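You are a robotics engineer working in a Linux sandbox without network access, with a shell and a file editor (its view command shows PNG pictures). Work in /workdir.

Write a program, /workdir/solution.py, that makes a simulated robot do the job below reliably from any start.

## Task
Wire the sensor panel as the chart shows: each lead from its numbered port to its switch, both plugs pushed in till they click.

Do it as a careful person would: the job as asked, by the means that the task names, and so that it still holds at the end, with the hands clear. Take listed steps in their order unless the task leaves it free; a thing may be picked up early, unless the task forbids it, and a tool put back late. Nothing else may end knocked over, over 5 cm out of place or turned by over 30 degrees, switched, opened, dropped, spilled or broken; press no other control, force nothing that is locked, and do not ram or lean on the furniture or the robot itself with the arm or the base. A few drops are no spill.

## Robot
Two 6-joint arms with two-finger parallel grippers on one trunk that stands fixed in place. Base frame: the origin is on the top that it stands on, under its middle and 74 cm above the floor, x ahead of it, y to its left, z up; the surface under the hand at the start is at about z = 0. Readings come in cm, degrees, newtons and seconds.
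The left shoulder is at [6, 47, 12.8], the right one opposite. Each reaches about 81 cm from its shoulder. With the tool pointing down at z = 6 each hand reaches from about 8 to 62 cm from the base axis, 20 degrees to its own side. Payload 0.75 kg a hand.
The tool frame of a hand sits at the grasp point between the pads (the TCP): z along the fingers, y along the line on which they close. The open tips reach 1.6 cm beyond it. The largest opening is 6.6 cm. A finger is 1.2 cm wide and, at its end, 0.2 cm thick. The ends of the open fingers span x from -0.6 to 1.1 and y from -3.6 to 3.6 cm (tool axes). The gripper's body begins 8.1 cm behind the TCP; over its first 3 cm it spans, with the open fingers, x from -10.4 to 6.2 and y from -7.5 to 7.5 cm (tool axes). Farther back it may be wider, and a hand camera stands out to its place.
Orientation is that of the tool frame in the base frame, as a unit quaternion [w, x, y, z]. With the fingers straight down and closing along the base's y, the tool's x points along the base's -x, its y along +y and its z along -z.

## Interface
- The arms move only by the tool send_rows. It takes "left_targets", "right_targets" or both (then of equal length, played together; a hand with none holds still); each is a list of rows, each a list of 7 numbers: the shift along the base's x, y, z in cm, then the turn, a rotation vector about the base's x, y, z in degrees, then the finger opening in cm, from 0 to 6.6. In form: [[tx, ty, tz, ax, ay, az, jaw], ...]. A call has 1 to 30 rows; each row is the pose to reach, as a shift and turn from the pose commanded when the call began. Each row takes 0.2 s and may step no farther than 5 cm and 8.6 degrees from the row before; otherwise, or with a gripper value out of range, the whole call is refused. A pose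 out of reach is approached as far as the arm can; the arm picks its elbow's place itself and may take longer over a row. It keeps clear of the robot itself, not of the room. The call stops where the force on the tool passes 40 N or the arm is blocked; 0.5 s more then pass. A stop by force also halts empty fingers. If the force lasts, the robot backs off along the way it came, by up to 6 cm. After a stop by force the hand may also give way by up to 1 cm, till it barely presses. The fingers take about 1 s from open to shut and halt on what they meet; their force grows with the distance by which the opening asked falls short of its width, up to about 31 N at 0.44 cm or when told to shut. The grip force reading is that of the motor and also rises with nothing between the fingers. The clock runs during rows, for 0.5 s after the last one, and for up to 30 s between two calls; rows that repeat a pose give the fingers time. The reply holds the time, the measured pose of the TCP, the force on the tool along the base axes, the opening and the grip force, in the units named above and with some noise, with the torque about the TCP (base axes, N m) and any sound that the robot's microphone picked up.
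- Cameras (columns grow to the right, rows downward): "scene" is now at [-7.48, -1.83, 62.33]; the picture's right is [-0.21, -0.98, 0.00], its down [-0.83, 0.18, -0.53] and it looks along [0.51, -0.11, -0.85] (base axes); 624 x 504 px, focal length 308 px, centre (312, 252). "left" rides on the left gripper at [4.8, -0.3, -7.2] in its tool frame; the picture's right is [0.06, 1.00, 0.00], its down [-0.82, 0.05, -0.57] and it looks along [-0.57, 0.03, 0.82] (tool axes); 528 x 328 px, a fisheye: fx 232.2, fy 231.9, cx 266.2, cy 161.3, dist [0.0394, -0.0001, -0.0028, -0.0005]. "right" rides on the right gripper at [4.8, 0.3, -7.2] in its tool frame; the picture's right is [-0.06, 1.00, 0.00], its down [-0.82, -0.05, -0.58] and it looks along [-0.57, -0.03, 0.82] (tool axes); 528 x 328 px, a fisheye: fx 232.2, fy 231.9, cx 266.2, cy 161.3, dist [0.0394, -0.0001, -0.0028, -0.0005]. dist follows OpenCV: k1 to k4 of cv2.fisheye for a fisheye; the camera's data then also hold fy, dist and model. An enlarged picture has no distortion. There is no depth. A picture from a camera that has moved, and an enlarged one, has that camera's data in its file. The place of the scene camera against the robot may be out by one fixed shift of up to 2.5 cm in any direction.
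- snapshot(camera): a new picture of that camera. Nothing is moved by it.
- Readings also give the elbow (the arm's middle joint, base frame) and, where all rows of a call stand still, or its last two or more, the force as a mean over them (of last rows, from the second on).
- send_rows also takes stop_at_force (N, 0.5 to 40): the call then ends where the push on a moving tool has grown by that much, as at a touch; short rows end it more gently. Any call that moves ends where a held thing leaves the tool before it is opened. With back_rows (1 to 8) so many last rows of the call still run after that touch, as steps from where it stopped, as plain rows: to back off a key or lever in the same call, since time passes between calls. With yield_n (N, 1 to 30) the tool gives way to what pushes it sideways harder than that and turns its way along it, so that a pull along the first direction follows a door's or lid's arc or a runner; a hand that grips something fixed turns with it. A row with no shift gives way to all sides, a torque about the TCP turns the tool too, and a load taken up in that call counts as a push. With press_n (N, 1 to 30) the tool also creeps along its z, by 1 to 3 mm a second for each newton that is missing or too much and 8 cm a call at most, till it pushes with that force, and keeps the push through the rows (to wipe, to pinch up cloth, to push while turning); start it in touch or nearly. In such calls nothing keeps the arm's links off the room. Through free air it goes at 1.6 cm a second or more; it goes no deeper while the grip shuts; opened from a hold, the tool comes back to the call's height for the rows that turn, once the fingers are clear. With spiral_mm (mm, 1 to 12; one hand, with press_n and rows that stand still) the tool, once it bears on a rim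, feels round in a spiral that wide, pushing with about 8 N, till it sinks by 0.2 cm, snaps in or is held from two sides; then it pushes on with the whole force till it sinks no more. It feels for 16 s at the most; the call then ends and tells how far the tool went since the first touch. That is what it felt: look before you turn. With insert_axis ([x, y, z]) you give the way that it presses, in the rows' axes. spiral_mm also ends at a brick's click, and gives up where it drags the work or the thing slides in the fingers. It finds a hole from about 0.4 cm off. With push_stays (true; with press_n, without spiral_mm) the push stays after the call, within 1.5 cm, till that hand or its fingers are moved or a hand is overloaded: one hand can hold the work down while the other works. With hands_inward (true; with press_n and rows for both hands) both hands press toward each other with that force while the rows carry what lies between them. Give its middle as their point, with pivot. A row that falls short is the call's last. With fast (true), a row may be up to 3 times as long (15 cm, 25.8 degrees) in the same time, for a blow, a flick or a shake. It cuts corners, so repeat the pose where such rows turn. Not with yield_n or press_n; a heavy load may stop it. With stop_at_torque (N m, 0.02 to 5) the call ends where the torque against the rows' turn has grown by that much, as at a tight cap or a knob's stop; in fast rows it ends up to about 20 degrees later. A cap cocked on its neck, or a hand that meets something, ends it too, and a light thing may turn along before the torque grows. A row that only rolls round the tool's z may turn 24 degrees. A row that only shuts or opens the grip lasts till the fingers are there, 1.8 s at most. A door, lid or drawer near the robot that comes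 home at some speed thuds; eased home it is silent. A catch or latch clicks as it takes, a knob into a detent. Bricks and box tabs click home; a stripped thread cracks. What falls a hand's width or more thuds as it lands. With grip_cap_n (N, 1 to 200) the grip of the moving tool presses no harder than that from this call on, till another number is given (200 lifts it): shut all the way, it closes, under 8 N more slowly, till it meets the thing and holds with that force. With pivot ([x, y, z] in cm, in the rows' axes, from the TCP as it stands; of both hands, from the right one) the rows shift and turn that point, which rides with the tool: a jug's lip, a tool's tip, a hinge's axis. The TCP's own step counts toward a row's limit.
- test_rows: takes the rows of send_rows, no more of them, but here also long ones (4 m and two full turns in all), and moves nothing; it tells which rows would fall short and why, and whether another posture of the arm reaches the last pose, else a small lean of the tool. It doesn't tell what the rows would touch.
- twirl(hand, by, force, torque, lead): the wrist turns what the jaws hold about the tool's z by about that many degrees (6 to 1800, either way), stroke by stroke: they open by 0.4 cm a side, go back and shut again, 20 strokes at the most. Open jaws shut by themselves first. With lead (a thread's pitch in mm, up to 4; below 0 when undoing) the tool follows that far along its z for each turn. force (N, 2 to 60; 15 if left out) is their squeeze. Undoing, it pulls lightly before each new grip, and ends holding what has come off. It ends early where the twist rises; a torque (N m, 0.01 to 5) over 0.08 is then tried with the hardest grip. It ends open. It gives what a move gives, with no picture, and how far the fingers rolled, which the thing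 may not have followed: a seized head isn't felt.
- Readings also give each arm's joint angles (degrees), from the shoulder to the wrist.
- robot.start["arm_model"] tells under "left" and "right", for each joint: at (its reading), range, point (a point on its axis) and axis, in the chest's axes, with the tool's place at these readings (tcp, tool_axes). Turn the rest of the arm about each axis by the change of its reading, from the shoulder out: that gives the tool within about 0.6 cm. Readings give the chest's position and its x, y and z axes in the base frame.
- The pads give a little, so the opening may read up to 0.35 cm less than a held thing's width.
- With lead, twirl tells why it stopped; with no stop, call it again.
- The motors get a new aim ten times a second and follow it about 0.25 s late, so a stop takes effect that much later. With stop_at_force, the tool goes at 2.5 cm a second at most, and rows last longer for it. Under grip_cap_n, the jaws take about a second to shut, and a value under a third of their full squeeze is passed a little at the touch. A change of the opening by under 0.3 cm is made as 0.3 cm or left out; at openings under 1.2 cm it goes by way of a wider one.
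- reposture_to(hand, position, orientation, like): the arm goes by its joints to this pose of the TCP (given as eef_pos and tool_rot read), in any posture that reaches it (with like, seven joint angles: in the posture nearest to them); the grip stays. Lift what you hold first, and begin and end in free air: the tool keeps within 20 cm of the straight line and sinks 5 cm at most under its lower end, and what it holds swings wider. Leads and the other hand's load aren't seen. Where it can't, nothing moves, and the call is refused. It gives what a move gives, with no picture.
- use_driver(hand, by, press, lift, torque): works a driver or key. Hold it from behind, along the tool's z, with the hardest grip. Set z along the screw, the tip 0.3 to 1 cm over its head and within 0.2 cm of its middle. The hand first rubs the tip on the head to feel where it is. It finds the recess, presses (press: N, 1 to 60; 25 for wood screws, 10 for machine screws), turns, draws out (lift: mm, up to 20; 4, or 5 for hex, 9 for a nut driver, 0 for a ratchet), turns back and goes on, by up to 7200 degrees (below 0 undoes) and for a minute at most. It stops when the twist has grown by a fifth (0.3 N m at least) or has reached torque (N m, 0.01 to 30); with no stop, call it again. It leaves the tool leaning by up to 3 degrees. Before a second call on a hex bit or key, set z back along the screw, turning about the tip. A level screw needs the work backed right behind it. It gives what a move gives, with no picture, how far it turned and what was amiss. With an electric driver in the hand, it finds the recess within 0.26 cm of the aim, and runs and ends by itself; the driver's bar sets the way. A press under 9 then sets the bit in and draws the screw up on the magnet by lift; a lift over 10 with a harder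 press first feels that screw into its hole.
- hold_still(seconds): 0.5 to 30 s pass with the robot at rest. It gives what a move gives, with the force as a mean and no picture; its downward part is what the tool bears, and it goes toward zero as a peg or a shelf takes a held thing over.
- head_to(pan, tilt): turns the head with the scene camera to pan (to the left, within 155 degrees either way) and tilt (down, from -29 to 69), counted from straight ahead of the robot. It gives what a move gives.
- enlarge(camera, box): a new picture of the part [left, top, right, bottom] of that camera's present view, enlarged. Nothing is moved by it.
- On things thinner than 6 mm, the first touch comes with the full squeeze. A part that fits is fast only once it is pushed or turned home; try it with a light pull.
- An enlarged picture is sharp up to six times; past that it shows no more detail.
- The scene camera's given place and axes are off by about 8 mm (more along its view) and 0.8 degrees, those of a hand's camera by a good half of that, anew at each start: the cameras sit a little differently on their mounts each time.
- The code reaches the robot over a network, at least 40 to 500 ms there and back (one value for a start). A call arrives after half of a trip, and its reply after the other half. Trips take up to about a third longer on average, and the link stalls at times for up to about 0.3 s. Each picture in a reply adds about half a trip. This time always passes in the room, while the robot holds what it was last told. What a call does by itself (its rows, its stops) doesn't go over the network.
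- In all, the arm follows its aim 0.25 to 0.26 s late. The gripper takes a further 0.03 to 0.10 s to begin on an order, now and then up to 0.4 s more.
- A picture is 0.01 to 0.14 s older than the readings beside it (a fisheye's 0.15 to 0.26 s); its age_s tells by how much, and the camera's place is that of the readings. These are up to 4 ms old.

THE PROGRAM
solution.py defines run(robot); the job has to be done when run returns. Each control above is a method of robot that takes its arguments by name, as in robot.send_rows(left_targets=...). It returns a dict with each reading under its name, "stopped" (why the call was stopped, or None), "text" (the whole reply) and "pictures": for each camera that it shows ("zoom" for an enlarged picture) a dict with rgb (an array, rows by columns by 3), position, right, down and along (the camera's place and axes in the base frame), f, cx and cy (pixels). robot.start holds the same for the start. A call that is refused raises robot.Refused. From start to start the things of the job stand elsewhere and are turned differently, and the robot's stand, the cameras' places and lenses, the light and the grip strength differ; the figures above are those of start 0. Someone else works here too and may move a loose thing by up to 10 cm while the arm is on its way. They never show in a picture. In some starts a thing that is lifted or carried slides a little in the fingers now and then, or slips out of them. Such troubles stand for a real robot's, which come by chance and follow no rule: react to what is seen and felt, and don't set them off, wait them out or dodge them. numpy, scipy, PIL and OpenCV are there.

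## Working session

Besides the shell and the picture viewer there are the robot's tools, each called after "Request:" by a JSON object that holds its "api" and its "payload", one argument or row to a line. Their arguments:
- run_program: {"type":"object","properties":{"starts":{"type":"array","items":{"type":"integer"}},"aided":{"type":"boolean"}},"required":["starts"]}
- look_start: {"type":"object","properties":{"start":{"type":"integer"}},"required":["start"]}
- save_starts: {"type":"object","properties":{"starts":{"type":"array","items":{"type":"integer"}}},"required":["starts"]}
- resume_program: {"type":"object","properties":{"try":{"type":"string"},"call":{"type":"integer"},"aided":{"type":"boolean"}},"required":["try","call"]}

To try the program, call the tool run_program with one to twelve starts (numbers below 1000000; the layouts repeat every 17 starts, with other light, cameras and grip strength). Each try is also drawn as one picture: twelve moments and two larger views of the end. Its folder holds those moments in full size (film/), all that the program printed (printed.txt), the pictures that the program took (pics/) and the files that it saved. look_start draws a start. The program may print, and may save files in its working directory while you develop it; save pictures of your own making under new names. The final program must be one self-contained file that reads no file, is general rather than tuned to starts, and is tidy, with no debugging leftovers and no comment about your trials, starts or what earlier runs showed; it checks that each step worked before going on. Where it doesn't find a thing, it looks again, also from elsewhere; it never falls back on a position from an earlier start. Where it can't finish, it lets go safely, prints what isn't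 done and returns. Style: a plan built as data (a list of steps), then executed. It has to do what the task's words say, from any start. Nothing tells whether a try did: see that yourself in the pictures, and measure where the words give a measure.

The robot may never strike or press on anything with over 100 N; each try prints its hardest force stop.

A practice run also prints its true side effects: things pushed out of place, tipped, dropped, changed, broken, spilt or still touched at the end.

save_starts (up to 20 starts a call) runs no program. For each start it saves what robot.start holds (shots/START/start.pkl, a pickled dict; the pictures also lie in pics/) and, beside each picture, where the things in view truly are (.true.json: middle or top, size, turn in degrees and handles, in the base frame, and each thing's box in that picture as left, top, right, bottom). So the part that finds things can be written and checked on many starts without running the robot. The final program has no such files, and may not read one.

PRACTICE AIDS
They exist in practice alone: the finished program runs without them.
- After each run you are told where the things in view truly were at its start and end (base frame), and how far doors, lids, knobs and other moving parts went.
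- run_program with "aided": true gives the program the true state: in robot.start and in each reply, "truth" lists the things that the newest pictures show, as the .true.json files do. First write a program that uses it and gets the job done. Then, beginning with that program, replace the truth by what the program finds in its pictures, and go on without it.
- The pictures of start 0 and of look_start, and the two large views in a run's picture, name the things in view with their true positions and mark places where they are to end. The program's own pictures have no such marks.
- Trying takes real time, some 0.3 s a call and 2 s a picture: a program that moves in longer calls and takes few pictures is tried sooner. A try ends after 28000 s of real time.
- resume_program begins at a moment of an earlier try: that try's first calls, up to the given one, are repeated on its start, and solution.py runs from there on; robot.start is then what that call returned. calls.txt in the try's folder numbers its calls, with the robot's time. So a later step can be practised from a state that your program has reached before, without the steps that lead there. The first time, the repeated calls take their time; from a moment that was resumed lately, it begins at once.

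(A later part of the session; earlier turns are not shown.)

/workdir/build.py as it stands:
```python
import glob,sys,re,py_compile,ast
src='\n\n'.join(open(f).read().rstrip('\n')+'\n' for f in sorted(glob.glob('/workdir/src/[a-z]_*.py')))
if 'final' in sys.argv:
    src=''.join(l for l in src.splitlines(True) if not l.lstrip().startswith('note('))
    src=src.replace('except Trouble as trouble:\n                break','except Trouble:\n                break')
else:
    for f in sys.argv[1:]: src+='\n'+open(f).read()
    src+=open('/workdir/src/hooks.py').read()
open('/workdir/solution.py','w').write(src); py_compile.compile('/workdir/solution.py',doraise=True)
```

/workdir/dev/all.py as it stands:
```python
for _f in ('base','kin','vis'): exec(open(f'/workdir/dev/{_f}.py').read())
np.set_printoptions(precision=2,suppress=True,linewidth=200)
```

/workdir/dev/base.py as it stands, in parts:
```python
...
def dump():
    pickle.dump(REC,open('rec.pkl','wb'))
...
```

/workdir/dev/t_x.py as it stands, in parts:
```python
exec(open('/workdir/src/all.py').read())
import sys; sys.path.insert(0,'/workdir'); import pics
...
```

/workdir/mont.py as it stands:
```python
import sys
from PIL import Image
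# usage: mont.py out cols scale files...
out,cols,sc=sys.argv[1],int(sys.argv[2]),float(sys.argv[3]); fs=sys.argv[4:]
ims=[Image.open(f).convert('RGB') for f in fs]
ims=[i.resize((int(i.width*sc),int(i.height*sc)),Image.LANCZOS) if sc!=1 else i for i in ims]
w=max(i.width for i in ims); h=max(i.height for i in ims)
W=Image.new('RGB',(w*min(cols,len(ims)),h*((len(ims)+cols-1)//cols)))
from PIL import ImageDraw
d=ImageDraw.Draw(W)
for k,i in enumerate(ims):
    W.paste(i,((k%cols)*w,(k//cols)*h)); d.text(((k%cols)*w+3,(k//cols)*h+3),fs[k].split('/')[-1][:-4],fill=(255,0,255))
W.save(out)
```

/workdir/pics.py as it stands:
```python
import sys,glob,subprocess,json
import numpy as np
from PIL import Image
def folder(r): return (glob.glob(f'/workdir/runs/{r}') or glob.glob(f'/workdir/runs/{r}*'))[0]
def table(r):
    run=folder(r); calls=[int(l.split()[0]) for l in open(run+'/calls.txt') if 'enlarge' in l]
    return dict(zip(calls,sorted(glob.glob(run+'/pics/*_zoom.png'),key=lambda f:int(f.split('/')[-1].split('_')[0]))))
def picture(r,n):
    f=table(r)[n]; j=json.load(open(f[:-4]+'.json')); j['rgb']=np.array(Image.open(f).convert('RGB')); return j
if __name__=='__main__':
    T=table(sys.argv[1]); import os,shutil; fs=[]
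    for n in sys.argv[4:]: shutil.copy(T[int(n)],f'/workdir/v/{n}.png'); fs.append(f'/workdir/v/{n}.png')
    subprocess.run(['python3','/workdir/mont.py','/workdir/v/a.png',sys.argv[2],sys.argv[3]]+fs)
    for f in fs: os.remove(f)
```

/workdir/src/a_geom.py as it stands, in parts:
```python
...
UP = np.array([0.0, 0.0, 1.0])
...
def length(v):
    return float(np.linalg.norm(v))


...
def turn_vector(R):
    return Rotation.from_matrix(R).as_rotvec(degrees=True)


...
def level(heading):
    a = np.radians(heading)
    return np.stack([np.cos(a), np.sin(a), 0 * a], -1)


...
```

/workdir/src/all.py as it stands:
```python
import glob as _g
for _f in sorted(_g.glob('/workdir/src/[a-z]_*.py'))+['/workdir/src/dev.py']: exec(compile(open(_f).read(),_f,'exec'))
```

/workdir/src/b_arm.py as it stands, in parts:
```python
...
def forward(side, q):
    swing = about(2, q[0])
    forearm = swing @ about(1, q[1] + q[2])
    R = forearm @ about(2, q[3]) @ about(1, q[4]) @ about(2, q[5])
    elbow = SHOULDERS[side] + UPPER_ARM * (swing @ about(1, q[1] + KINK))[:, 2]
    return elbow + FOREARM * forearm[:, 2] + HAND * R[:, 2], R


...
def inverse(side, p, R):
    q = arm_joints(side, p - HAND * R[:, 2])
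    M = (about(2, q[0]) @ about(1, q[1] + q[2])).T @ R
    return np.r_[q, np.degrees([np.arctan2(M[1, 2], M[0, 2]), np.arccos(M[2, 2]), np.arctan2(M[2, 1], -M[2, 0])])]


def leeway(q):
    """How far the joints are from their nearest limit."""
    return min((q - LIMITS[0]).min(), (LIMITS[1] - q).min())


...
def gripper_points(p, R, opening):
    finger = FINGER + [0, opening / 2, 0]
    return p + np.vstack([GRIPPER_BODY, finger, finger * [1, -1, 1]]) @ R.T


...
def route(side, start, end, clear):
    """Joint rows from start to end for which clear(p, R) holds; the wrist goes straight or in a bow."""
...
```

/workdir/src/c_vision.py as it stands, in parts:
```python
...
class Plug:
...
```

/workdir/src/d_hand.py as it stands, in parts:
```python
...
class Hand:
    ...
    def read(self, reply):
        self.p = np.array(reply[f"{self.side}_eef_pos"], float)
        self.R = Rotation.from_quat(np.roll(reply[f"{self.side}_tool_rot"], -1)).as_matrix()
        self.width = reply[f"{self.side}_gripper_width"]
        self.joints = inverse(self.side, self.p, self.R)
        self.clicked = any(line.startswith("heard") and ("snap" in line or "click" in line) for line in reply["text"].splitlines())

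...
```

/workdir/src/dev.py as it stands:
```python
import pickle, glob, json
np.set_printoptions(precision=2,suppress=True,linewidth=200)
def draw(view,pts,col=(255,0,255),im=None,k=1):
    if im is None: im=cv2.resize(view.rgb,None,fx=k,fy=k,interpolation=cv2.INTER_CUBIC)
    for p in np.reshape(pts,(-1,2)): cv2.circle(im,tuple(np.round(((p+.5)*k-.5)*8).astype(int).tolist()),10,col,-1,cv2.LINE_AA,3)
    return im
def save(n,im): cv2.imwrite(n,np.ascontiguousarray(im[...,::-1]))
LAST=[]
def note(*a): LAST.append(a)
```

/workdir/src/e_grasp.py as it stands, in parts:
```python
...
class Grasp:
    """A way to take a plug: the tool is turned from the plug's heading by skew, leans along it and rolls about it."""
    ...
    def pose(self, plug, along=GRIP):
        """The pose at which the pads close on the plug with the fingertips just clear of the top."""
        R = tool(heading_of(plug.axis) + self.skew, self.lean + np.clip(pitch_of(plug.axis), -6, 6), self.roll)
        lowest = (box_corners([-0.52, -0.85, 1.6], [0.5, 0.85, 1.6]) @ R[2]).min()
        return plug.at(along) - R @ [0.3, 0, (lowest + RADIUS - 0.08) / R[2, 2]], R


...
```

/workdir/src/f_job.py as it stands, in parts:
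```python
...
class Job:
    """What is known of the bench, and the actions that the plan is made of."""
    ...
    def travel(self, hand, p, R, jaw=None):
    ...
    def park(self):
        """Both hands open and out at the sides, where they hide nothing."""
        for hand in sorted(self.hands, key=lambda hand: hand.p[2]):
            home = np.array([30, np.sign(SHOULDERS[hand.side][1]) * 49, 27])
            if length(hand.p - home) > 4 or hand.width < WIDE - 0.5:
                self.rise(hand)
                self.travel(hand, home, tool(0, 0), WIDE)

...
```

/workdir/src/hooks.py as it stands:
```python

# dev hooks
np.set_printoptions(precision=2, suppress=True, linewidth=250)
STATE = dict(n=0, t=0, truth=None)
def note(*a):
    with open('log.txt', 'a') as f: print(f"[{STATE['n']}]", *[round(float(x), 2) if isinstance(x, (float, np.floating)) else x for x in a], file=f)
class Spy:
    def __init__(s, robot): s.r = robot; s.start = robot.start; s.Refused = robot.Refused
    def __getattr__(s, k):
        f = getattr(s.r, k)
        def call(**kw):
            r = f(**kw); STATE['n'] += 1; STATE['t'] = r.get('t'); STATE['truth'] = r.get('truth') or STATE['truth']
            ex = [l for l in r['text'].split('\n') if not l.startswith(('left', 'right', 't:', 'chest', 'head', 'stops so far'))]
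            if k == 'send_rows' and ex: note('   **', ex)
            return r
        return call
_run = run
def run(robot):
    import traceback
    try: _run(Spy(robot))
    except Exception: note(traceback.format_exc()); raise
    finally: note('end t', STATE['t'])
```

View /workdir/v/a.png

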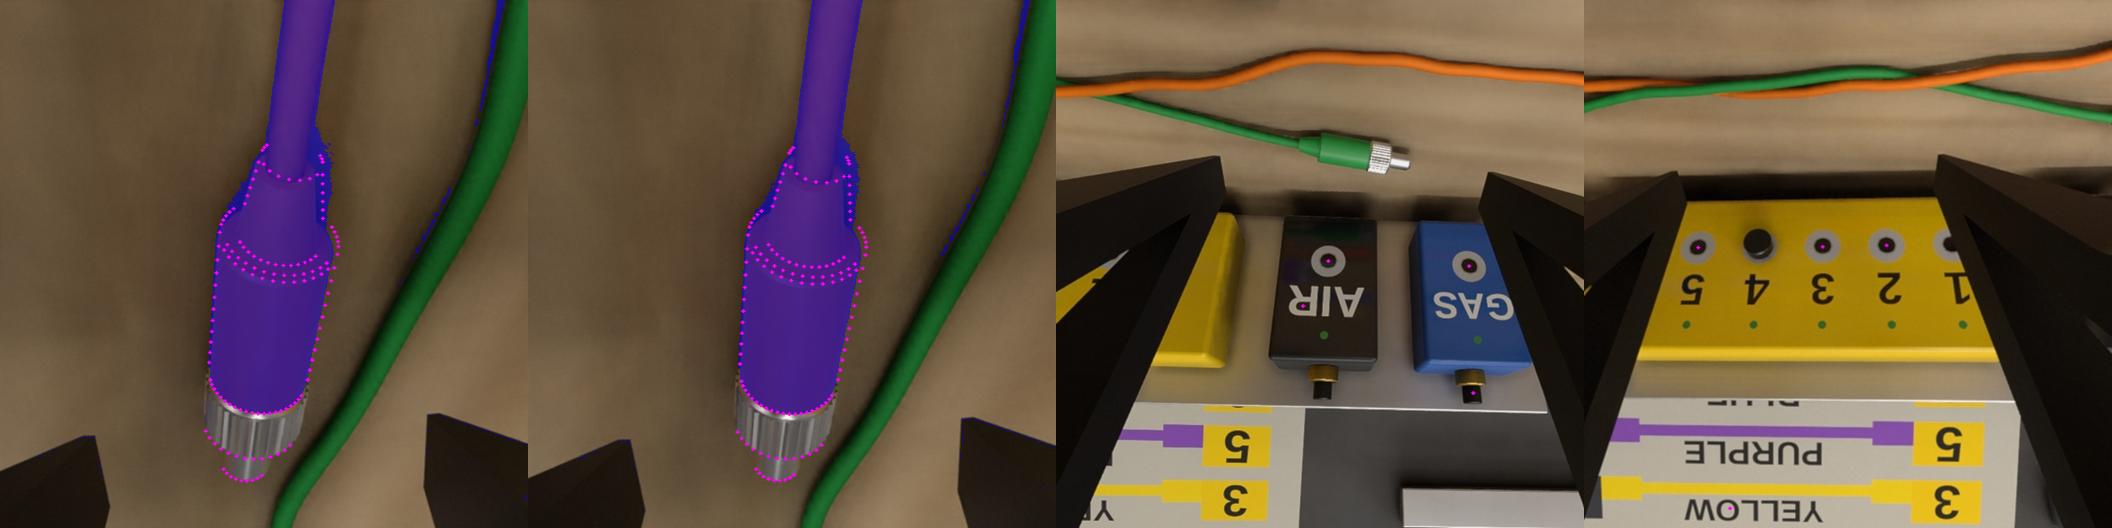

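```bash
cd /workdir && python3 - <<'EOF'
s=open('pics.py').read()
s=s.replace("    T=table(sys.argv[1]); import os,shutil; fs=[]\n","    import os,shutil\n    if os.path.exists('/workdir/v/a.png'): os.remove('/workdir/v/a.png')\n    T=table(sys.argv[1]); fs=[]\n").replace("shutil.copy(T[int(n)],","shutil.copy(T[max(k for k in T if k<=int(n))],")
open('pics.py','w').write(s)
EOF
cat > dev/x1.py <<'EOF'
def run(robot):
    job=Job(robot); job.park(); H=job.hands[1]
    def test(poses,show=False):
        o,T=forward(H.side,H.aim)
        r=robot.test_rows(right_targets=[np.r_[p-o,turn_vector(R@T.T),3].tolist() for p,R in poses])
        if show: note(r)
        return r
    pl=Plug(np.array([19.4,-40.9,.7]),level(-79)); p,R=Grasp(H,0,28,0).pose(pl)
    test([(p+12*UP,R),(p,R)],True); test([(p+12*UP,R)],True); test([(p+[10,10,0],R)],True)
    job.travel(H,p+12*UP,R); 
    o,T=forward(H.side,H.aim)
    r=robot.send_rows(right_targets=[[0,0,-2*k,0,0,0,3] for k in range(1,6)]); note(r['text'],r['stopped'])
    r=robot.send_rows(right_targets=[[0,0,2*k,0,0,0,3] for k in range(1,4)]); note(r['text'],r['stopped'])
EOF
python3 build.py dev/x1.py
```

```text
(no output)
```

Request:
{"api": "run_program", "payload": {
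  "starts": [0],
  "aided": true
}}

```text
start 0: the program ran to its end; ended at 12 s after 8 calls; force stops 0; side effects: none; picture: runs/018_start0/film.png
truly, at the start (base frame, cm): orange lead middle [31.7, 1.1, 0.4]; orange plug middle [31.0, 25.5, 0.7], turned 3.0 degrees; orange plug middle [31.8, -23.3, 0.7], turned 173.0 degrees; green lead middle [33.5, -15.9, 0.4]; green plug middle [35.5, 8.3, 0.7], turned 167.0 degrees; green plug middle [33.7, -40.3, 0.7], turned 1.0 degrees; yellow lead middle [11.3, -6.5, 0.3]; yellow plug middle [14.0, 17.8, 0.7], turned -3.0 degrees; yellow plug middle [8.3, -30.9, 0.7], turned 170.0 degrees; purple lead middle [25.6, -20.5, 0.3]; purple plug middle [27.1, 3.9, 0.7], turned 0.0 degrees; purple plug middle [23.8, -45.0, 0.7], turned 173.0 degrees; blue lead middle [19.4, -1.1, 0.3]; blue plug middle [20.3, 23.4, 0.7], turned 175.0 degrees; blue plug middle [18.8, -25.6, 0.7], turned 2.0 degrees; wiring chart middle [57.8, -16.1, 17.3], turned -93.0 degrees
truly, at the end (base frame, cm): orange lead middle [31.7, 1.1, 0.4]; orange plug middle [31.0, 25.5, 0.7], turned 3.0 degrees; orange plug middle [31.8, -23.3, 0.7], turned 173.0 degrees; green lead middle [33.5, -15.9, 0.4]; green plug middle [35.5, 8.3, 0.7], turned 167.0 degrees; green plug middle [33.7, -40.3, 0.7], turned 1.0 degrees; yellow lead middle [11.3, -6.5, 0.3]; yellow plug middle [14.0, 17.8, 0.7], turned -3.0 degrees; yellow plug middle [8.3, -30.9, 0.7], turned 170.0 degrees; purple lead middle [25.6, -20.5, 0.3]; purple plug middle [27.1, 3.9, 0.7], turned 0.0 degrees; purple plug middle [23.8, -45.0, 0.7], turned 173.0 degrees; blue lead middle [19.4, -1.1, 0.3]; blue plug middle [20.3, 23.4, 0.7], turned 175.0 degrees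; blue plug middle [18.8, -25.6, 0.7], turned 2.0 degrees; wiring chart middle [57.8, -16.1, 17.3], turned -93.0 degrees
```

```bash
cd /workdir && grep -vE "^(left|chest|head)" runs/018_start0/log.txt | cut -c1-700
```

```text
[3] {'stopped': None, 'text': "right hand would fall short: row 2 (row 2: the arm would meet the robot's body; short by 7.7 cm and 0.0 degrees; no clear posture reaches the last pose from here)", 'right hand would fall short': "row 2 (row 2: the arm would meet the robot's body; short by 7.7 cm and 0.0 degrees; no clear posture reaches the last pose from here)", 'truth': [{'name': 'orange lead', 'centre': [31.7, 1.1, 0.4], 'corners': [[30.9, 22.8, 0.7], [32.0, -20.6, 0.7], [32.0, -20.6, 0.7], [30.9, 22.8, 0.7]], 'top_z': 0.7}, {'name': 'orange plug', 'centre': [31.0, 25.5, 0.7], 'size': [1.5, 1.5, 5.8], 'yaw': 3.0, 'tilt': 91, 'foot_top_z': [-0.2, 1.6]}, {'name': 'orange plug', 'centre': [31.
[4] {'stopped': None, 'text': 'every row is in reach', 'every row is in reach': '', 'truth': [{'name': 'orange lead', 'centre': [31.7, 1.1, 0.4], 'corners': [[30.9, 22.8, 0.7], [32.0, -20.6, 0.7], [32.0, -20.6, 0.7], [30.9, 22.8, 0.7]], 'top_z': 0.7}, {'name': 'orange plug', 'centre': [31.0, 25.5, 0.7], 'size': [1.5, 1.5, 5.8], 'yaw': 3.0, 'tilt': 91, 'foot_top_z': [-0.2, 1.6]}, {'name': 'orange plug', 'centre': [31.8, -23.3, 0.7], 'size': [1.5, 1.5, 5.8], 'yaw': 173.0, 'tilt': 91, 'foot_top_z': [-0.2, 1.6]}, {'name': 'green lead', 'centre': [33.5, -15.9, 0.4], 'corners': [[35.0, 5.6, 0.7], [33.8, -37.6, 0.7], [33.8, -37.6, 0.7], [35.0, 5.6, 0.7]], 'top_z': 0.8}, {'name': 'green plug', 'cent
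[5] {'stopped': None, 'text': 'every row is in reach', 'every row is in reach': '', 'truth': [{'name': 'orange lead', 'centre': [31.7, 1.1, 0.4], 'corners': [[30.9, 22.8, 0.7], [32.0, -20.6, 0.7], [32.0, -20.6, 0.7], [30.9, 22.8, 0.7]], 'top_z': 0.7}, {'name': 'orange plug', 'centre': [31.0, 25.5, 0.7], 'size': [1.5, 1.5, 5.8], 'yaw': 3.0, 'tilt': 91, 'foot_top_z': [-0.2, 1.6]}, {'name': 'orange plug', 'centre': [31.8, -23.3, 0.7], 'size': [1.5, 1.5, 5.8], 'yaw': 173.0, 'tilt': 91, 'foot_top_z': [-0.2, 1.6]}, {'name': 'green lead', 'centre': [33.5, -15.9, 0.4], 'corners': [[35.0, 5.6, 0.7], [33.8, -37.6, 0.7], [33.8, -37.6, 0.7], [35.0, 5.6, 0.7]], 'top_z': 0.8}, {'name': 'green plug', 'cent
[7] t: 10.6
right_eef_pos: [19.01, -39.29, 9.97]
right_tool_rot: [0.192, 0.614, 0.748, -0.162]
right_force: [0.0, 0.6, 4.2]
right_moment: [-0.1, 0.15, -0.04]
right_gripper_width: 2.99
right_finger_force: 0.1
right_joint angles: [56.9, -20.8, 0.0, 141.9, -19.8, 81.3, 142.6]
right_elbow: [3.21, -51.2, 42.98]
right hand out of reach, approached as far as the arm can: row 3 (row 3: the arm would meet the robot's body; short by 1.8 cm and 0.0 degrees)
right joints allow a turn about the tool's z of: [30.0, -310.0]
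[8] t: 11.9
right_eef_pos: [18.9, -39.56, 15.42]
right_tool_rot: [0.195, 0.612, 0.747, -0.17]
right_force: [0.7, 0.1, -3.6]
right_moment: [0.1, -0.1, 0.05]
right_gripper_width: 2.99
right_finger_force: 0.0
right_joint angles: [56.9, -26.0, 0.0, 134.8, -19.8, 94.0, 138.2]
right_elbow: [1.79, -53.5, 42.4]
right joints allow a turn about the tool's z of: [30.0, -310.0]
[8] end t 11.9
```

```bash
cd /workdir && cat > dev/x2.py <<'EOF'
def run(robot):
    import pickle
    job=Job(robot); job.park(); H=job.hands[1]; rng=np.random.default_rng(0); out=[]
    o,T=forward(H.side,H.aim)
    while len(out)<500:
        m=np.array([rng.uniform(2,32),rng.uniform(-56,14),.7]); h=rng.uniform(-180,180)
        if min(length(m[:2]),length(m[:2]-[6,-47]))>25: continue
        way=(0,rng.choice([15,28,42]),rng.choice([0,0,-15,15]))
        p,R=Grasp(H,*way).pose(Plug(m,level(h))); p=p+rng.choice([0,0,0,6,12])*UP; q=inverse('right',p,R); top=np.r_[p[:2],20]
        if leeway(q)<0 or leeway(inverse('right',top,R))<-3: continue
        path=route('right',H.aim,inverse('right',top,R),lambda p,R:True); path=path[::-1][::len(path)//14+1][::-1]
        poses=[forward('right',x) for x in path]+[(p,R)]
        r=robot.test_rows(right_targets=[np.r_[a-o,turn_vector(b@T.T),3].tolist() for a,b in poses])
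        out.append((p,R,h,way,len(poses),r['text']))
    pickle.dump(out,open('self.pkl','wb'))
EOF
python3 build.py dev/x2.py
```

```text
(no output)
```

Request:
{"api": "run_program", "payload": {
  "starts": [0],
  "aided": true
}}

```text
start 0: the program ran to its end; ended at 129 s after 502 calls; force stops 0; side effects: none; picture: runs/019_start0/film.png
truly, at the start (base frame, cm): orange lead middle [31.7, 1.1, 0.4]; orange plug middle [31.0, 25.5, 0.7], turned 3.0 degrees; orange plug middle [31.8, -23.3, 0.7], turned 173.0 degrees; green lead middle [33.5, -15.9, 0.4]; green plug middle [35.5, 8.3, 0.7], turned 167.0 degrees; green plug middle [33.7, -40.3, 0.7], turned 1.0 degrees; yellow lead middle [11.3, -6.5, 0.3]; yellow plug middle [14.0, 17.8, 0.7], turned -3.0 degrees; yellow plug middle [8.3, -30.9, 0.7], turned 170.0 degrees; purple lead middle [25.6, -20.5, 0.3]; purple plug middle [27.1, 3.9, 0.7], turned 0.0 degrees; purple plug middle [23.8, -45.0, 0.7], turned 173.0 degrees; blue lead middle [19.4, -1.1, 0.3]; blue plug middle [20.3, 23.4, 0.7], turned 175.0 degrees; blue plug middle [18.8, -25.6, 0.7], turned 2.0 degrees; wiring chart middle [57.8, -16.1, 17.3], turned -93.0 degrees
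truly, at the end (base frame, cm): orange lead middle [31.7, 1.1, 0.4]; orange plug middle [31.0, 25.5, 0.7], turned 3.0 degrees; orange plug middle [31.8, -23.3, 0.7], turned 173.0 degrees; green lead middle [33.5, -15.9, 0.4]; green plug middle [35.5, 8.3, 0.7], turned 167.0 degrees; green plug middle [33.7, -40.3, 0.7], turned 1.0 degrees; yellow lead middle [11.3, -6.5, 0.3]; yellow plug middle [14.0, 17.8, 0.7], turned -3.0 degrees; yellow plug middle [8.3, -30.9, 0.7], turned 170.0 degrees; purple lead middle [25.6, -20.5, 0.3]; purple plug middle [27.1, 3.9, 0.7], turned 0.0 degrees; purple plug middle [23.8, -45.0, 0.7], turned 173.0 degrees; blue lead middle [19.4, -1.1, 0.3]; blue plug middle [20.3, 23.4, 0.7], turned 175.0 degrees; blue plug middle [18.8, -25.6, 0.7], turned 2.0 degrees; wiring chart middle [57.8, -16.1, 17.3], turned -93.0 degrees
```

```bash
cd /workdir && cat > dev/t_self.py <<'EOF'
exec(open('/workdir/src/all.py').read())
import re,collections
D=pickle.load(open('runs/019_start0/self.pkl','rb'))
print(collections.Counter(re.sub(r'[\d.]+','N',re.sub(r'rows? [\d, to]+','row ',d[5]))[:130] for d in D).most_common(8))
for name,c in (('base',np.array([6,-47])),('mast',np.array([0,0]))):
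    S=[d for d in D if length(d[0][:2]-c)<26]; bad=np.array(['short' in d[5] for d in S]); res=[]
    for top in (8,12,15,17,19,22,26,70):
      for dx in (-2,0,2):
        dist=np.array([(lambda P:np.linalg.norm(P[P[:,2]<top,:2]-c-[dx,0],axis=1).min(initial=40))(gripper_points(d[0],d[1],3)) for d in S])
        e=[(int(((dist<r)!=bad).sum()),r,int(((dist>=r)&bad).sum())) for r in np.arange(0,20,.5)]; res.append((*min(e),top,dx,np.sort(dist[bad])[-6:].round(1),np.sort(dist[~bad])[:5].round(1)))
    print(name,len(S),bad.sum())
    for r in sorted(res,key=lambda r:r[0])[:4]: print(r)
EOF
python3 dev/t_self.py
```

```text
[('every row is in reach', 300), ("right hand would fall short: row (row : the arm would meet the robot's body; short by N cm and N degrees; no clear posture reaches", 127), ('right hand would fall short: row (row : joint N at its end (N is at the shoulder); short by N cm and N degrees; another posture of', 55), ('right hand would fall short: row (row : joint N at its end (N is at the shoulder); short by N cm and N degrees; no clear posture r', 13), ("right hand would fall short: row (row : the arm would meet the robot's body; short by N cm and N degrees; another posture of the a", 3), ("right hand would fall short: row (row : the arm can't take that pose from this posture; short by N cm and N degrees; no clear post", 1), ('right hand would fall short: row (row : joint N, N at its end (N is at the shoulder); short by N cm and N degrees; another posture', 1)]
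base 285 129
(38, np.float64(11.5), 32, 8, 2, array([40., 40., 40., 40., 40., 40.]), array([ 9. ,  9. , 10.9, 11.2, 11.4]))
(40, np.float64(10.5), 34, 12, 0, array([40., 40., 40., 40., 40., 40.]), array([ 5.7,  7.9,  7.9,  9.7, 10. ]))
(41, np.float64(12.5), 35, 8, 0, array([40., 40., 40., 40., 40., 40.]), array([11. , 11. , 11.5, 12.2, 12.3]))
(41, np.float64(9.5), 33, 12, 2, array([40., 40., 40., 40., 40., 40.]), array([5.5, 6.9, 8.1, 8.3, 8.3]))
mast 234 73
(44, np.float64(3.5), 40, 17, -2, array([19. , 19.7, 20.1, 20.2, 21. , 21.1]), array([1.7, 1.8, 2.5, 2.8, 3.7]))
(44, np.float64(3.0), 40, 19, -2, array([18.9, 19. , 20.1, 20.2, 21. , 21.1]), array([1.7, 1.8, 2.5, 2.8, 3. ]))
(45, np.float64(4.0), 41, 15, -2, array([19.7, 20.4, 20.6, 21. , 22.1, 23. ]), array([1.7, 2.5, 3.4, 3.8, 4.2]))
(45, np.float64(1.5), 45, 22, -2, array([18.8, 19. , 19.9, 20.1, 21. , 21.1]), array([1.7, 1.8, 2.3, 2.5, 2.5]))
```

```bash
cd /workdir && cat >> dev/t_self.py <<'EOF'
print('---')
J=[d for d in D if 'at its end' in d[5]]
for d in J[:9]: print(inverse('right',d[0],d[1]).round(0),d[4],d[5][29:135])
print(np.sort([inverse('right',d[0],d[1])[5] for d in J]).round(0)[::4])
print(np.sort([inverse('right',d[0],d[1])[5] for d in D if 'every' in d[5]]).round(0)[[0,1,2,3,4,-5,-4,-3,-2,-1]])
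D=[d for d in D if 'at its end' not in d[5]]
for name,c in (('base',np.array([6,-47])),('mast',np.array([0,0]))):
    S=[d for d in D if length(d[0][:2]-c)<26]; bad=np.array(['short' in d[5] for d in S]); res=[]
    for top in (8,12,15,17,19,22,26,70):
      for dx in (-2,0,2):
        dist=np.array([(lambda P:np.maximum(np.linalg.norm(P[:,:2]-c-[dx,0],axis=1),(P[:,2]>top)*40).min())(gripper_points(d[0],d[1],3)) for d in S])
        e=[(int(((dist<r)!=bad).sum()),r,int(((dist>=r)&bad).sum())) for r in np.arange(0,20,.5)]; res.append((*min(e),top,dx,np.sort(dist[bad])[-8:].round(1),np.sort(dist[~bad])[:5].round(1)))
    print(name,len(S),bad.sum())
    for r in sorted(res,key=lambda r:r[0])[:3]: print(r)
EOF
python3 dev/t_self.py | sed -n '/---/,$p'
```

```text
---
[ 101.    2.  135.   -6.   64. -145.] 13 row 9, 10, 11, 12, 13 (row 9: joint 6 at its end (1 is at the shoulder); short by 0.7 cm and 77.0 degrees;
[  73.  -19.  158.   30.   46. -159.] 12 row 10, 11, 12 (row 10: joint 6 at its end (1 is at the shoulder); short by 0.7 cm and 62.0 degrees; no cl
[  77.   23.  103.   -4.   75. -144.] 13 row 10, 11, 12, 13 (row 10: joint 6 at its end (1 is at the shoulder); short by 0.7 cm and 66.0 degrees; a
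[  87.   15.  104.    8.   88. -164.] 14 row 9, 10, 11, 12, 13, 14 (row 9: joint 6 at its end (1 is at the shoulder); short by 0.8 cm and 77.0 degr
[  92.   27.  107.    7.   90. -151.] 13 row 9, 10, 11, 12, 13 (row 9: joint 6 at its end (1 is at the shoulder); short by 0.7 cm and 84.0 degrees;
[  62.   38.   60.   42.   95. -130.] 11 row 10, 11 (row 10: joint 5 at its end (1 is at the shoulder); short by 2.4 cm and 120.0 degrees; another 
[  66.  -33.  138.   13.   82. -121.] 10 row 9, 10 (row 9: joint 6 at its end (1 is at the shoulder); short by 0.7 cm and 72.0 degrees; another pos
[  69.   29.   80.   22.   65. -123.] 10 row 9, 10 (row 9: joint 6 at its end (1 is at the shoulder); short by 1.5 cm and 72.0 degrees; another pos
[  57.   33.   94.   32.   83. -140.] 11 row 10, 11 (row 10: joint 6 at its end (1 is at the shoulder); short by 0.9 cm and 66.0 degrees; another p
[-164. -163. -162. -160. -157. -156. -156. -153. -151. -147. -145. -143. -141. -135. -129. -121.  152.  163.]
[-163. -162. -159. -158. -158.  162.  162.  162.  162.  162.]
base 249 93
(14, np.float64(11.0), 11, 8, 2, array([40., 40., 40., 40., 40., 40., 40., 40.]), array([ 9. ,  9. , 10.9, 11.2, 11.4]))
(15, np.float64(10.5), 9, 12, 0, array([10.9, 11. , 11.6, 12.2, 40. , 40. , 40. , 40. ]), array([ 5.7,  7.9,  7.9,  9.7, 10. ]))
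(16, np.float64(12.5), 10, 8, 0, array([40., 40., 40., 40., 40., 40., 40., 40.]), array([11. , 11. , 11.5, 12.2, 12.3]))
mast 199 38
(10, np.float64(3.5), 6, 17, -2, array([3.1, 3.4, 3.7, 3.9, 4.6, 5.1, 6.4, 7.3]), array([1.7, 1.8, 2.5, 2.8, 3.7]))
(10, np.float64(3.0), 6, 19, -2, array([2.7, 3. , 3.2, 3.4, 3.9, 5.1, 6.4, 7.3]), array([1.7, 1.8, 2.5, 2.8, 3. ]))
(10, np.float64(1.5), 10, 22, -2, array([2.7, 2.7, 3.2, 3.4, 3.4, 5.1, 6.4, 7.3]), array([1.7, 1.8, 2.3, 2.5, 2.5]))
```

```bash
cd /workdir && wc -l src/*.py && cat build.py && cat src/hooks.py && cat src/a_geom.py src/b_arm.py
```

```text
   87 src/a_geom.py
    2 src/all.py
  106 src/b_arm.py
  403 src/c_vision.py
  116 src/d_hand.py
    9 src/dev.py
  110 src/e_grasp.py
  491 src/f_job.py
   22 src/hooks.py
 1346 total
import glob,sys,re,py_compile,ast
src='\n\n'.join(open(f).read().rstrip('\n')+'\n' for f in sorted(glob.glob('/workdir/src/[a-z]_*.py')))
if 'final' in sys.argv:
    src=''.join(l for l in src.splitlines(True) if not l.lstrip().startswith('note('))
    src=src.replace('except Trouble as trouble:\n                break','except Trouble:\n                break')
else:
    for f in sys.argv[1:]: src+='\n'+open(f).read()
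    src+=open('/workdir/src/hooks.py').read()
open('/workdir/solution.py','w').write(src); py_compile.compile('/workdir/solution.py',doraise=True)

# dev hooks
np.set_printoptions(precision=2, suppress=True, linewidth=250)
STATE = dict(n=0, t=0, truth=None)
def note(*a):
    with open('log.txt', 'a') as f: print(f"[{STATE['n']}]", *[round(float(x), 2) if isinstance(x, (float, np.floating)) else x for x in a], file=f)
class Spy:
    def __init__(s, robot): s.r = robot; s.start = robot.start; s.Refused = robot.Refused
    def __getattr__(s, k):
        f = getattr(s.r, k)
        def call(**kw):
            r = f(**kw); STATE['n'] += 1; STATE['t'] = r.get('t'); STATE['truth'] = r.get('truth') or STATE['truth']
            ex = [l for l in r['text'].split('\n') if not l.startswith(('left', 'right', 't:', 'chest', 'head', 'stops so far'))]
            if k == 'send_rows' and ex: note('   **', ex)
            return r
        return call
_run = run
def run(robot):
    import traceback
    try: _run(Spy(robot))
    except Exception: note(traceback.format_exc()); raise
    finally: note('end t', STATE['t'])
"""Wire the sensor panel as its chart shows.

The head camera reads the chart and finds sockets and plugs; each hand's own
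camera then guides the grasp and the way into the socket. Lengths are in cm,
angles in degrees, forces in N.
"""
from dataclasses import dataclass
from itertools import product

import cv2
import numpy as np
from scipy import ndimage
from scipy.optimize import least_squares, linear_sum_assignment
from scipy.spatial.transform import Rotation

UP = np.array([0.0, 0.0, 1.0])


class Trouble(Exception):
    """An attempt went wrong in a way that a fresh look may mend."""


# ---------------------------------------------------------------- geometry

def unit(v):
    v = np.asarray(v, float)
    return v / np.linalg.norm(v, axis=-1, keepdims=True)


def length(v):
    return float(np.linalg.norm(v))


def wrap(angle):
    return (angle + 180) % 360 - 180


def turn(vector):
    return Rotation.from_rotvec(np.asarray(vector, float), degrees=True).as_matrix()


def turn_vector(R):
    return Rotation.from_matrix(R).as_rotvec(degrees=True)


def about(axis, angle):
    c, s = np.cos(np.radians(angle)), np.sin(np.radians(angle))
    i, j = (axis + 1) % 3, (axis + 2) % 3
    R = np.eye(3)
    R[i, i], R[i, j], R[j, i], R[j, j] = c, -s, s, c
    return R


def level(heading):
    a = np.radians(heading)
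    return np.stack([np.cos(a), np.sin(a), 0 * a], -1)


def heading_of(d):
    return float(np.degrees(np.arctan2(d[1], d[0])))


def pitch_of(d):
    return float(np.degrees(np.arcsin(d[2])))


def across(d):
    """The level direction to the left of d, and the one above it."""
    left = unit(np.cross(UP, d))
    return left, np.cross(d, left)


def aligning(a, b):
    """The shortest turn that takes direction a to direction b."""
    axis = np.cross(a, b)
    return turn(axis * np.degrees(np.arctan2(length(axis), a @ b)) / max(length(axis), 1e-9))


def tool(heading, lean, roll=0.0):
    """Fingers down, leaning toward the heading and rolled about it."""
    return about(2, heading) @ about(0, roll) @ about(1, 180 - lean)


def box_corners(low, high):
    return np.array(list(product(*zip(low, high))), float)


# ---------------------------------------------------------------- the arm and what is in its way

SHOULDERS = {"left": np.array([6.0, 47.0, 12.8]), "right": np.array([6.0, -47.0, 12.8])}
UPPER_ARM, FOREARM, HAND, KINK = 30.594, 30.0, 19.97, 11.31
LIMITS = np.array([[-170, -98, 46, -120, 15, -165], [170, 66, 168, 120, 120, 165]])


def forward(side, q):
    swing = about(2, q[0])
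    forearm = swing @ about(1, q[1] + q[2])
    R = forearm @ about(2, q[3]) @ about(1, q[4]) @ about(2, q[5])
    elbow = SHOULDERS[side] + UPPER_ARM * (swing @ about(1, q[1] + KINK))[:, 2]
    return elbow + FOREARM * forearm[:, 2] + HAND * R[:, 2], R


def arm_joints(side, wrist):
    """The first three joints for a place of the wrist; straight toward it where it is too far."""
    w = wrist - SHOULDERS[side]
    d = np.clip(length(w), 5, UPPER_ARM + FOREARM - 1e-3)
    upper, fore = np.degrees(np.arccos([(d * d + UPPER_ARM ** 2 - FOREARM ** 2) / (2 * d * UPPER_ARM),
                                        (d * d + FOREARM ** 2 - UPPER_ARM ** 2) / (2 * d * FOREARM)]))
    return np.array([heading_of(w), 90 - pitch_of(unit(w)) - upper - KINK, upper + fore + KINK])


def inverse(side, p, R):
    q = arm_joints(side, p - HAND * R[:, 2])
    M = (about(2, q[0]) @ about(1, q[1] + q[2])).T @ R
    return np.r_[q, np.degrees([np.arctan2(M[1, 2], M[0, 2]), np.arccos(M[2, 2]), np.arctan2(M[2, 1], -M[2, 0])])]


def leeway(q):
    """How far the joints are from their nearest limit."""
    return min((q - LIMITS[0]).min(), (LIMITS[1] - q).min())


def joint_torques(side, q, point, force):
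    """What the joints must give, in N m, to push with a force at a point of the tool's frame."""
    def place(joints):
        p, R = forward(side, joints)
        return p + R @ point

    return np.array([(place(q + k) - place(q)) @ force for k in 0.01 * np.eye(6)]) / np.radians(0.01) / 100


def block(low, high):
    """Points at most 2 cm apart that fill a box."""
    return list(product(*(np.linspace(a, b, int((b - a) / 2) + 2) for a, b in zip(low, high))))


GRIPPER_BODY = np.array(block([-2.3, -7.6, -10.6], [2.8, 7.6, -8]) + block([-11, -2.4, -14.5], [-4, 2.4, -9.5])
                        + block([3.8, -1.2, -9.7], [6.2, 1.2, -7]) + block([-3, -3, -23], [3, 3, -11]))
FINGER = np.array([(x, y, z) for z, y, xs in [(1.6, 0.2, (-0.22, 0.8)), (0.6, 0.55, (-0.4, 0.95)), (-0.4, 1.0, (-0.6, 1.1)),
                                              (-2, 1.7, (-1.1, 1.5)), (-4, 2.55, (-1.8, 1.9)), (-6, 2.7, (-2.4, 2.4))] for x in xs])
POSTS = [((0, 0), 5.0, 4.0), ((0, 0), 3.0, 70.0)] + [(s[:2], r, h) for s in SHOULDERS.values() for r, h in ((10.5, 3.0), (6.5, 20.0))]


def gripper_points(p, R, opening):
    finger = FINGER + [0, opening / 2, 0]
    return p + np.vstack([GRIPPER_BODY, finger, finger * [1, -1, 1]]) @ R.T


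class Panel:
    """The row of sockets from left to right, what is plugged in, and the room that all of it takes."""

    def __init__(self, sockets, normal):
        self.sockets, self.normal = sockets, normal
        self.left = across(normal)[0]
        self.plugged = {}

    def local(self, points):
        """Depth behind the face, place to the left of the first socket, and height."""
        return (points - self.sockets[0] * [1, 1, 0]) @ np.array([self.normal, self.left, UP]).T

    def gap(self, points):
        return -self.local(points)[..., 0]

    def hides(self, camera, points):
        """Whether the panel's boxes stand between the camera and these points."""
        eye, far = self.local(camera), self.local(points)
        crossing = eye + (far - eye) * (eye[0] / (eye[0] - far[:, :1]))
        end = self.local(self.sockets[-1])[1]
        return (far[:, 0] > 0) & (crossing[:, 2] > 1.9) & (crossing[:, 1] < 3.4) & (crossing[:, 1] > end - 3.4)

    def clearance(self, points):
        """The least distance from these points to the panel, its chart, its plugs and the robot's posts."""
        places = self.local(self.sockets)[:, 1]
        boxes = [([0, places[-1] - 2.7, 2.2], [5, 2.7, 10.7]), ([1, places[-1] - 2, 2.2], [5, 2, 12.7]),
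                 ([3.5, places[-1] - 6.5, 0], [5, 6.5, 13.5]), ([5, places[-1] - 8, 0], [60, 8, 40])]
        boxes += [([-4.6, places[k] - 0.6, 4.2], [0, places[k] + 0.6, 5.6]) for k in self.plugged]
        low, high = np.moveaxis(np.array(boxes), 1, 0)
        local = self.local(points)[:, None]
        outside = np.linalg.norm(np.maximum(np.maximum(low - local, local - high), 0), axis=-1).min()
        return min([outside] + [np.maximum(np.linalg.norm(points[:, :2] - centre, axis=1) - radius, points[:, 2] - top).min()
                                for centre, radius, top in POSTS])


def route(side, start, end, clear):
    """Joint rows from start to end for which clear(p, R) holds; the wrist goes straight or in a bow."""
    a, b = (p - HAND * R[:, 2] for p, R in (forward(side, start), forward(side, end)))
    count = int(max(length(b - a) / 2.8, np.abs(end - start).max() / 6, 2))
    for bow in ([0, 0, 0], [-4, 0, 3], [0, 0, 7], [-8, 0, 6], [6, 0, 4], [-12, 0, 12], [10, 0, 10]):
        path = [np.r_[arm_joints(side, a + t * (b - a) + np.sin(np.pi * t) * np.array(bow)), start[3:] + t * (end - start)[3:]]
                for t in np.arange(1, count + 1) / count]
        if all(leeway(q) > -6 and clear(*forward(side, q)) for q in path[:-1]):
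            return path
    raise Trouble("no free way for the arm")
```

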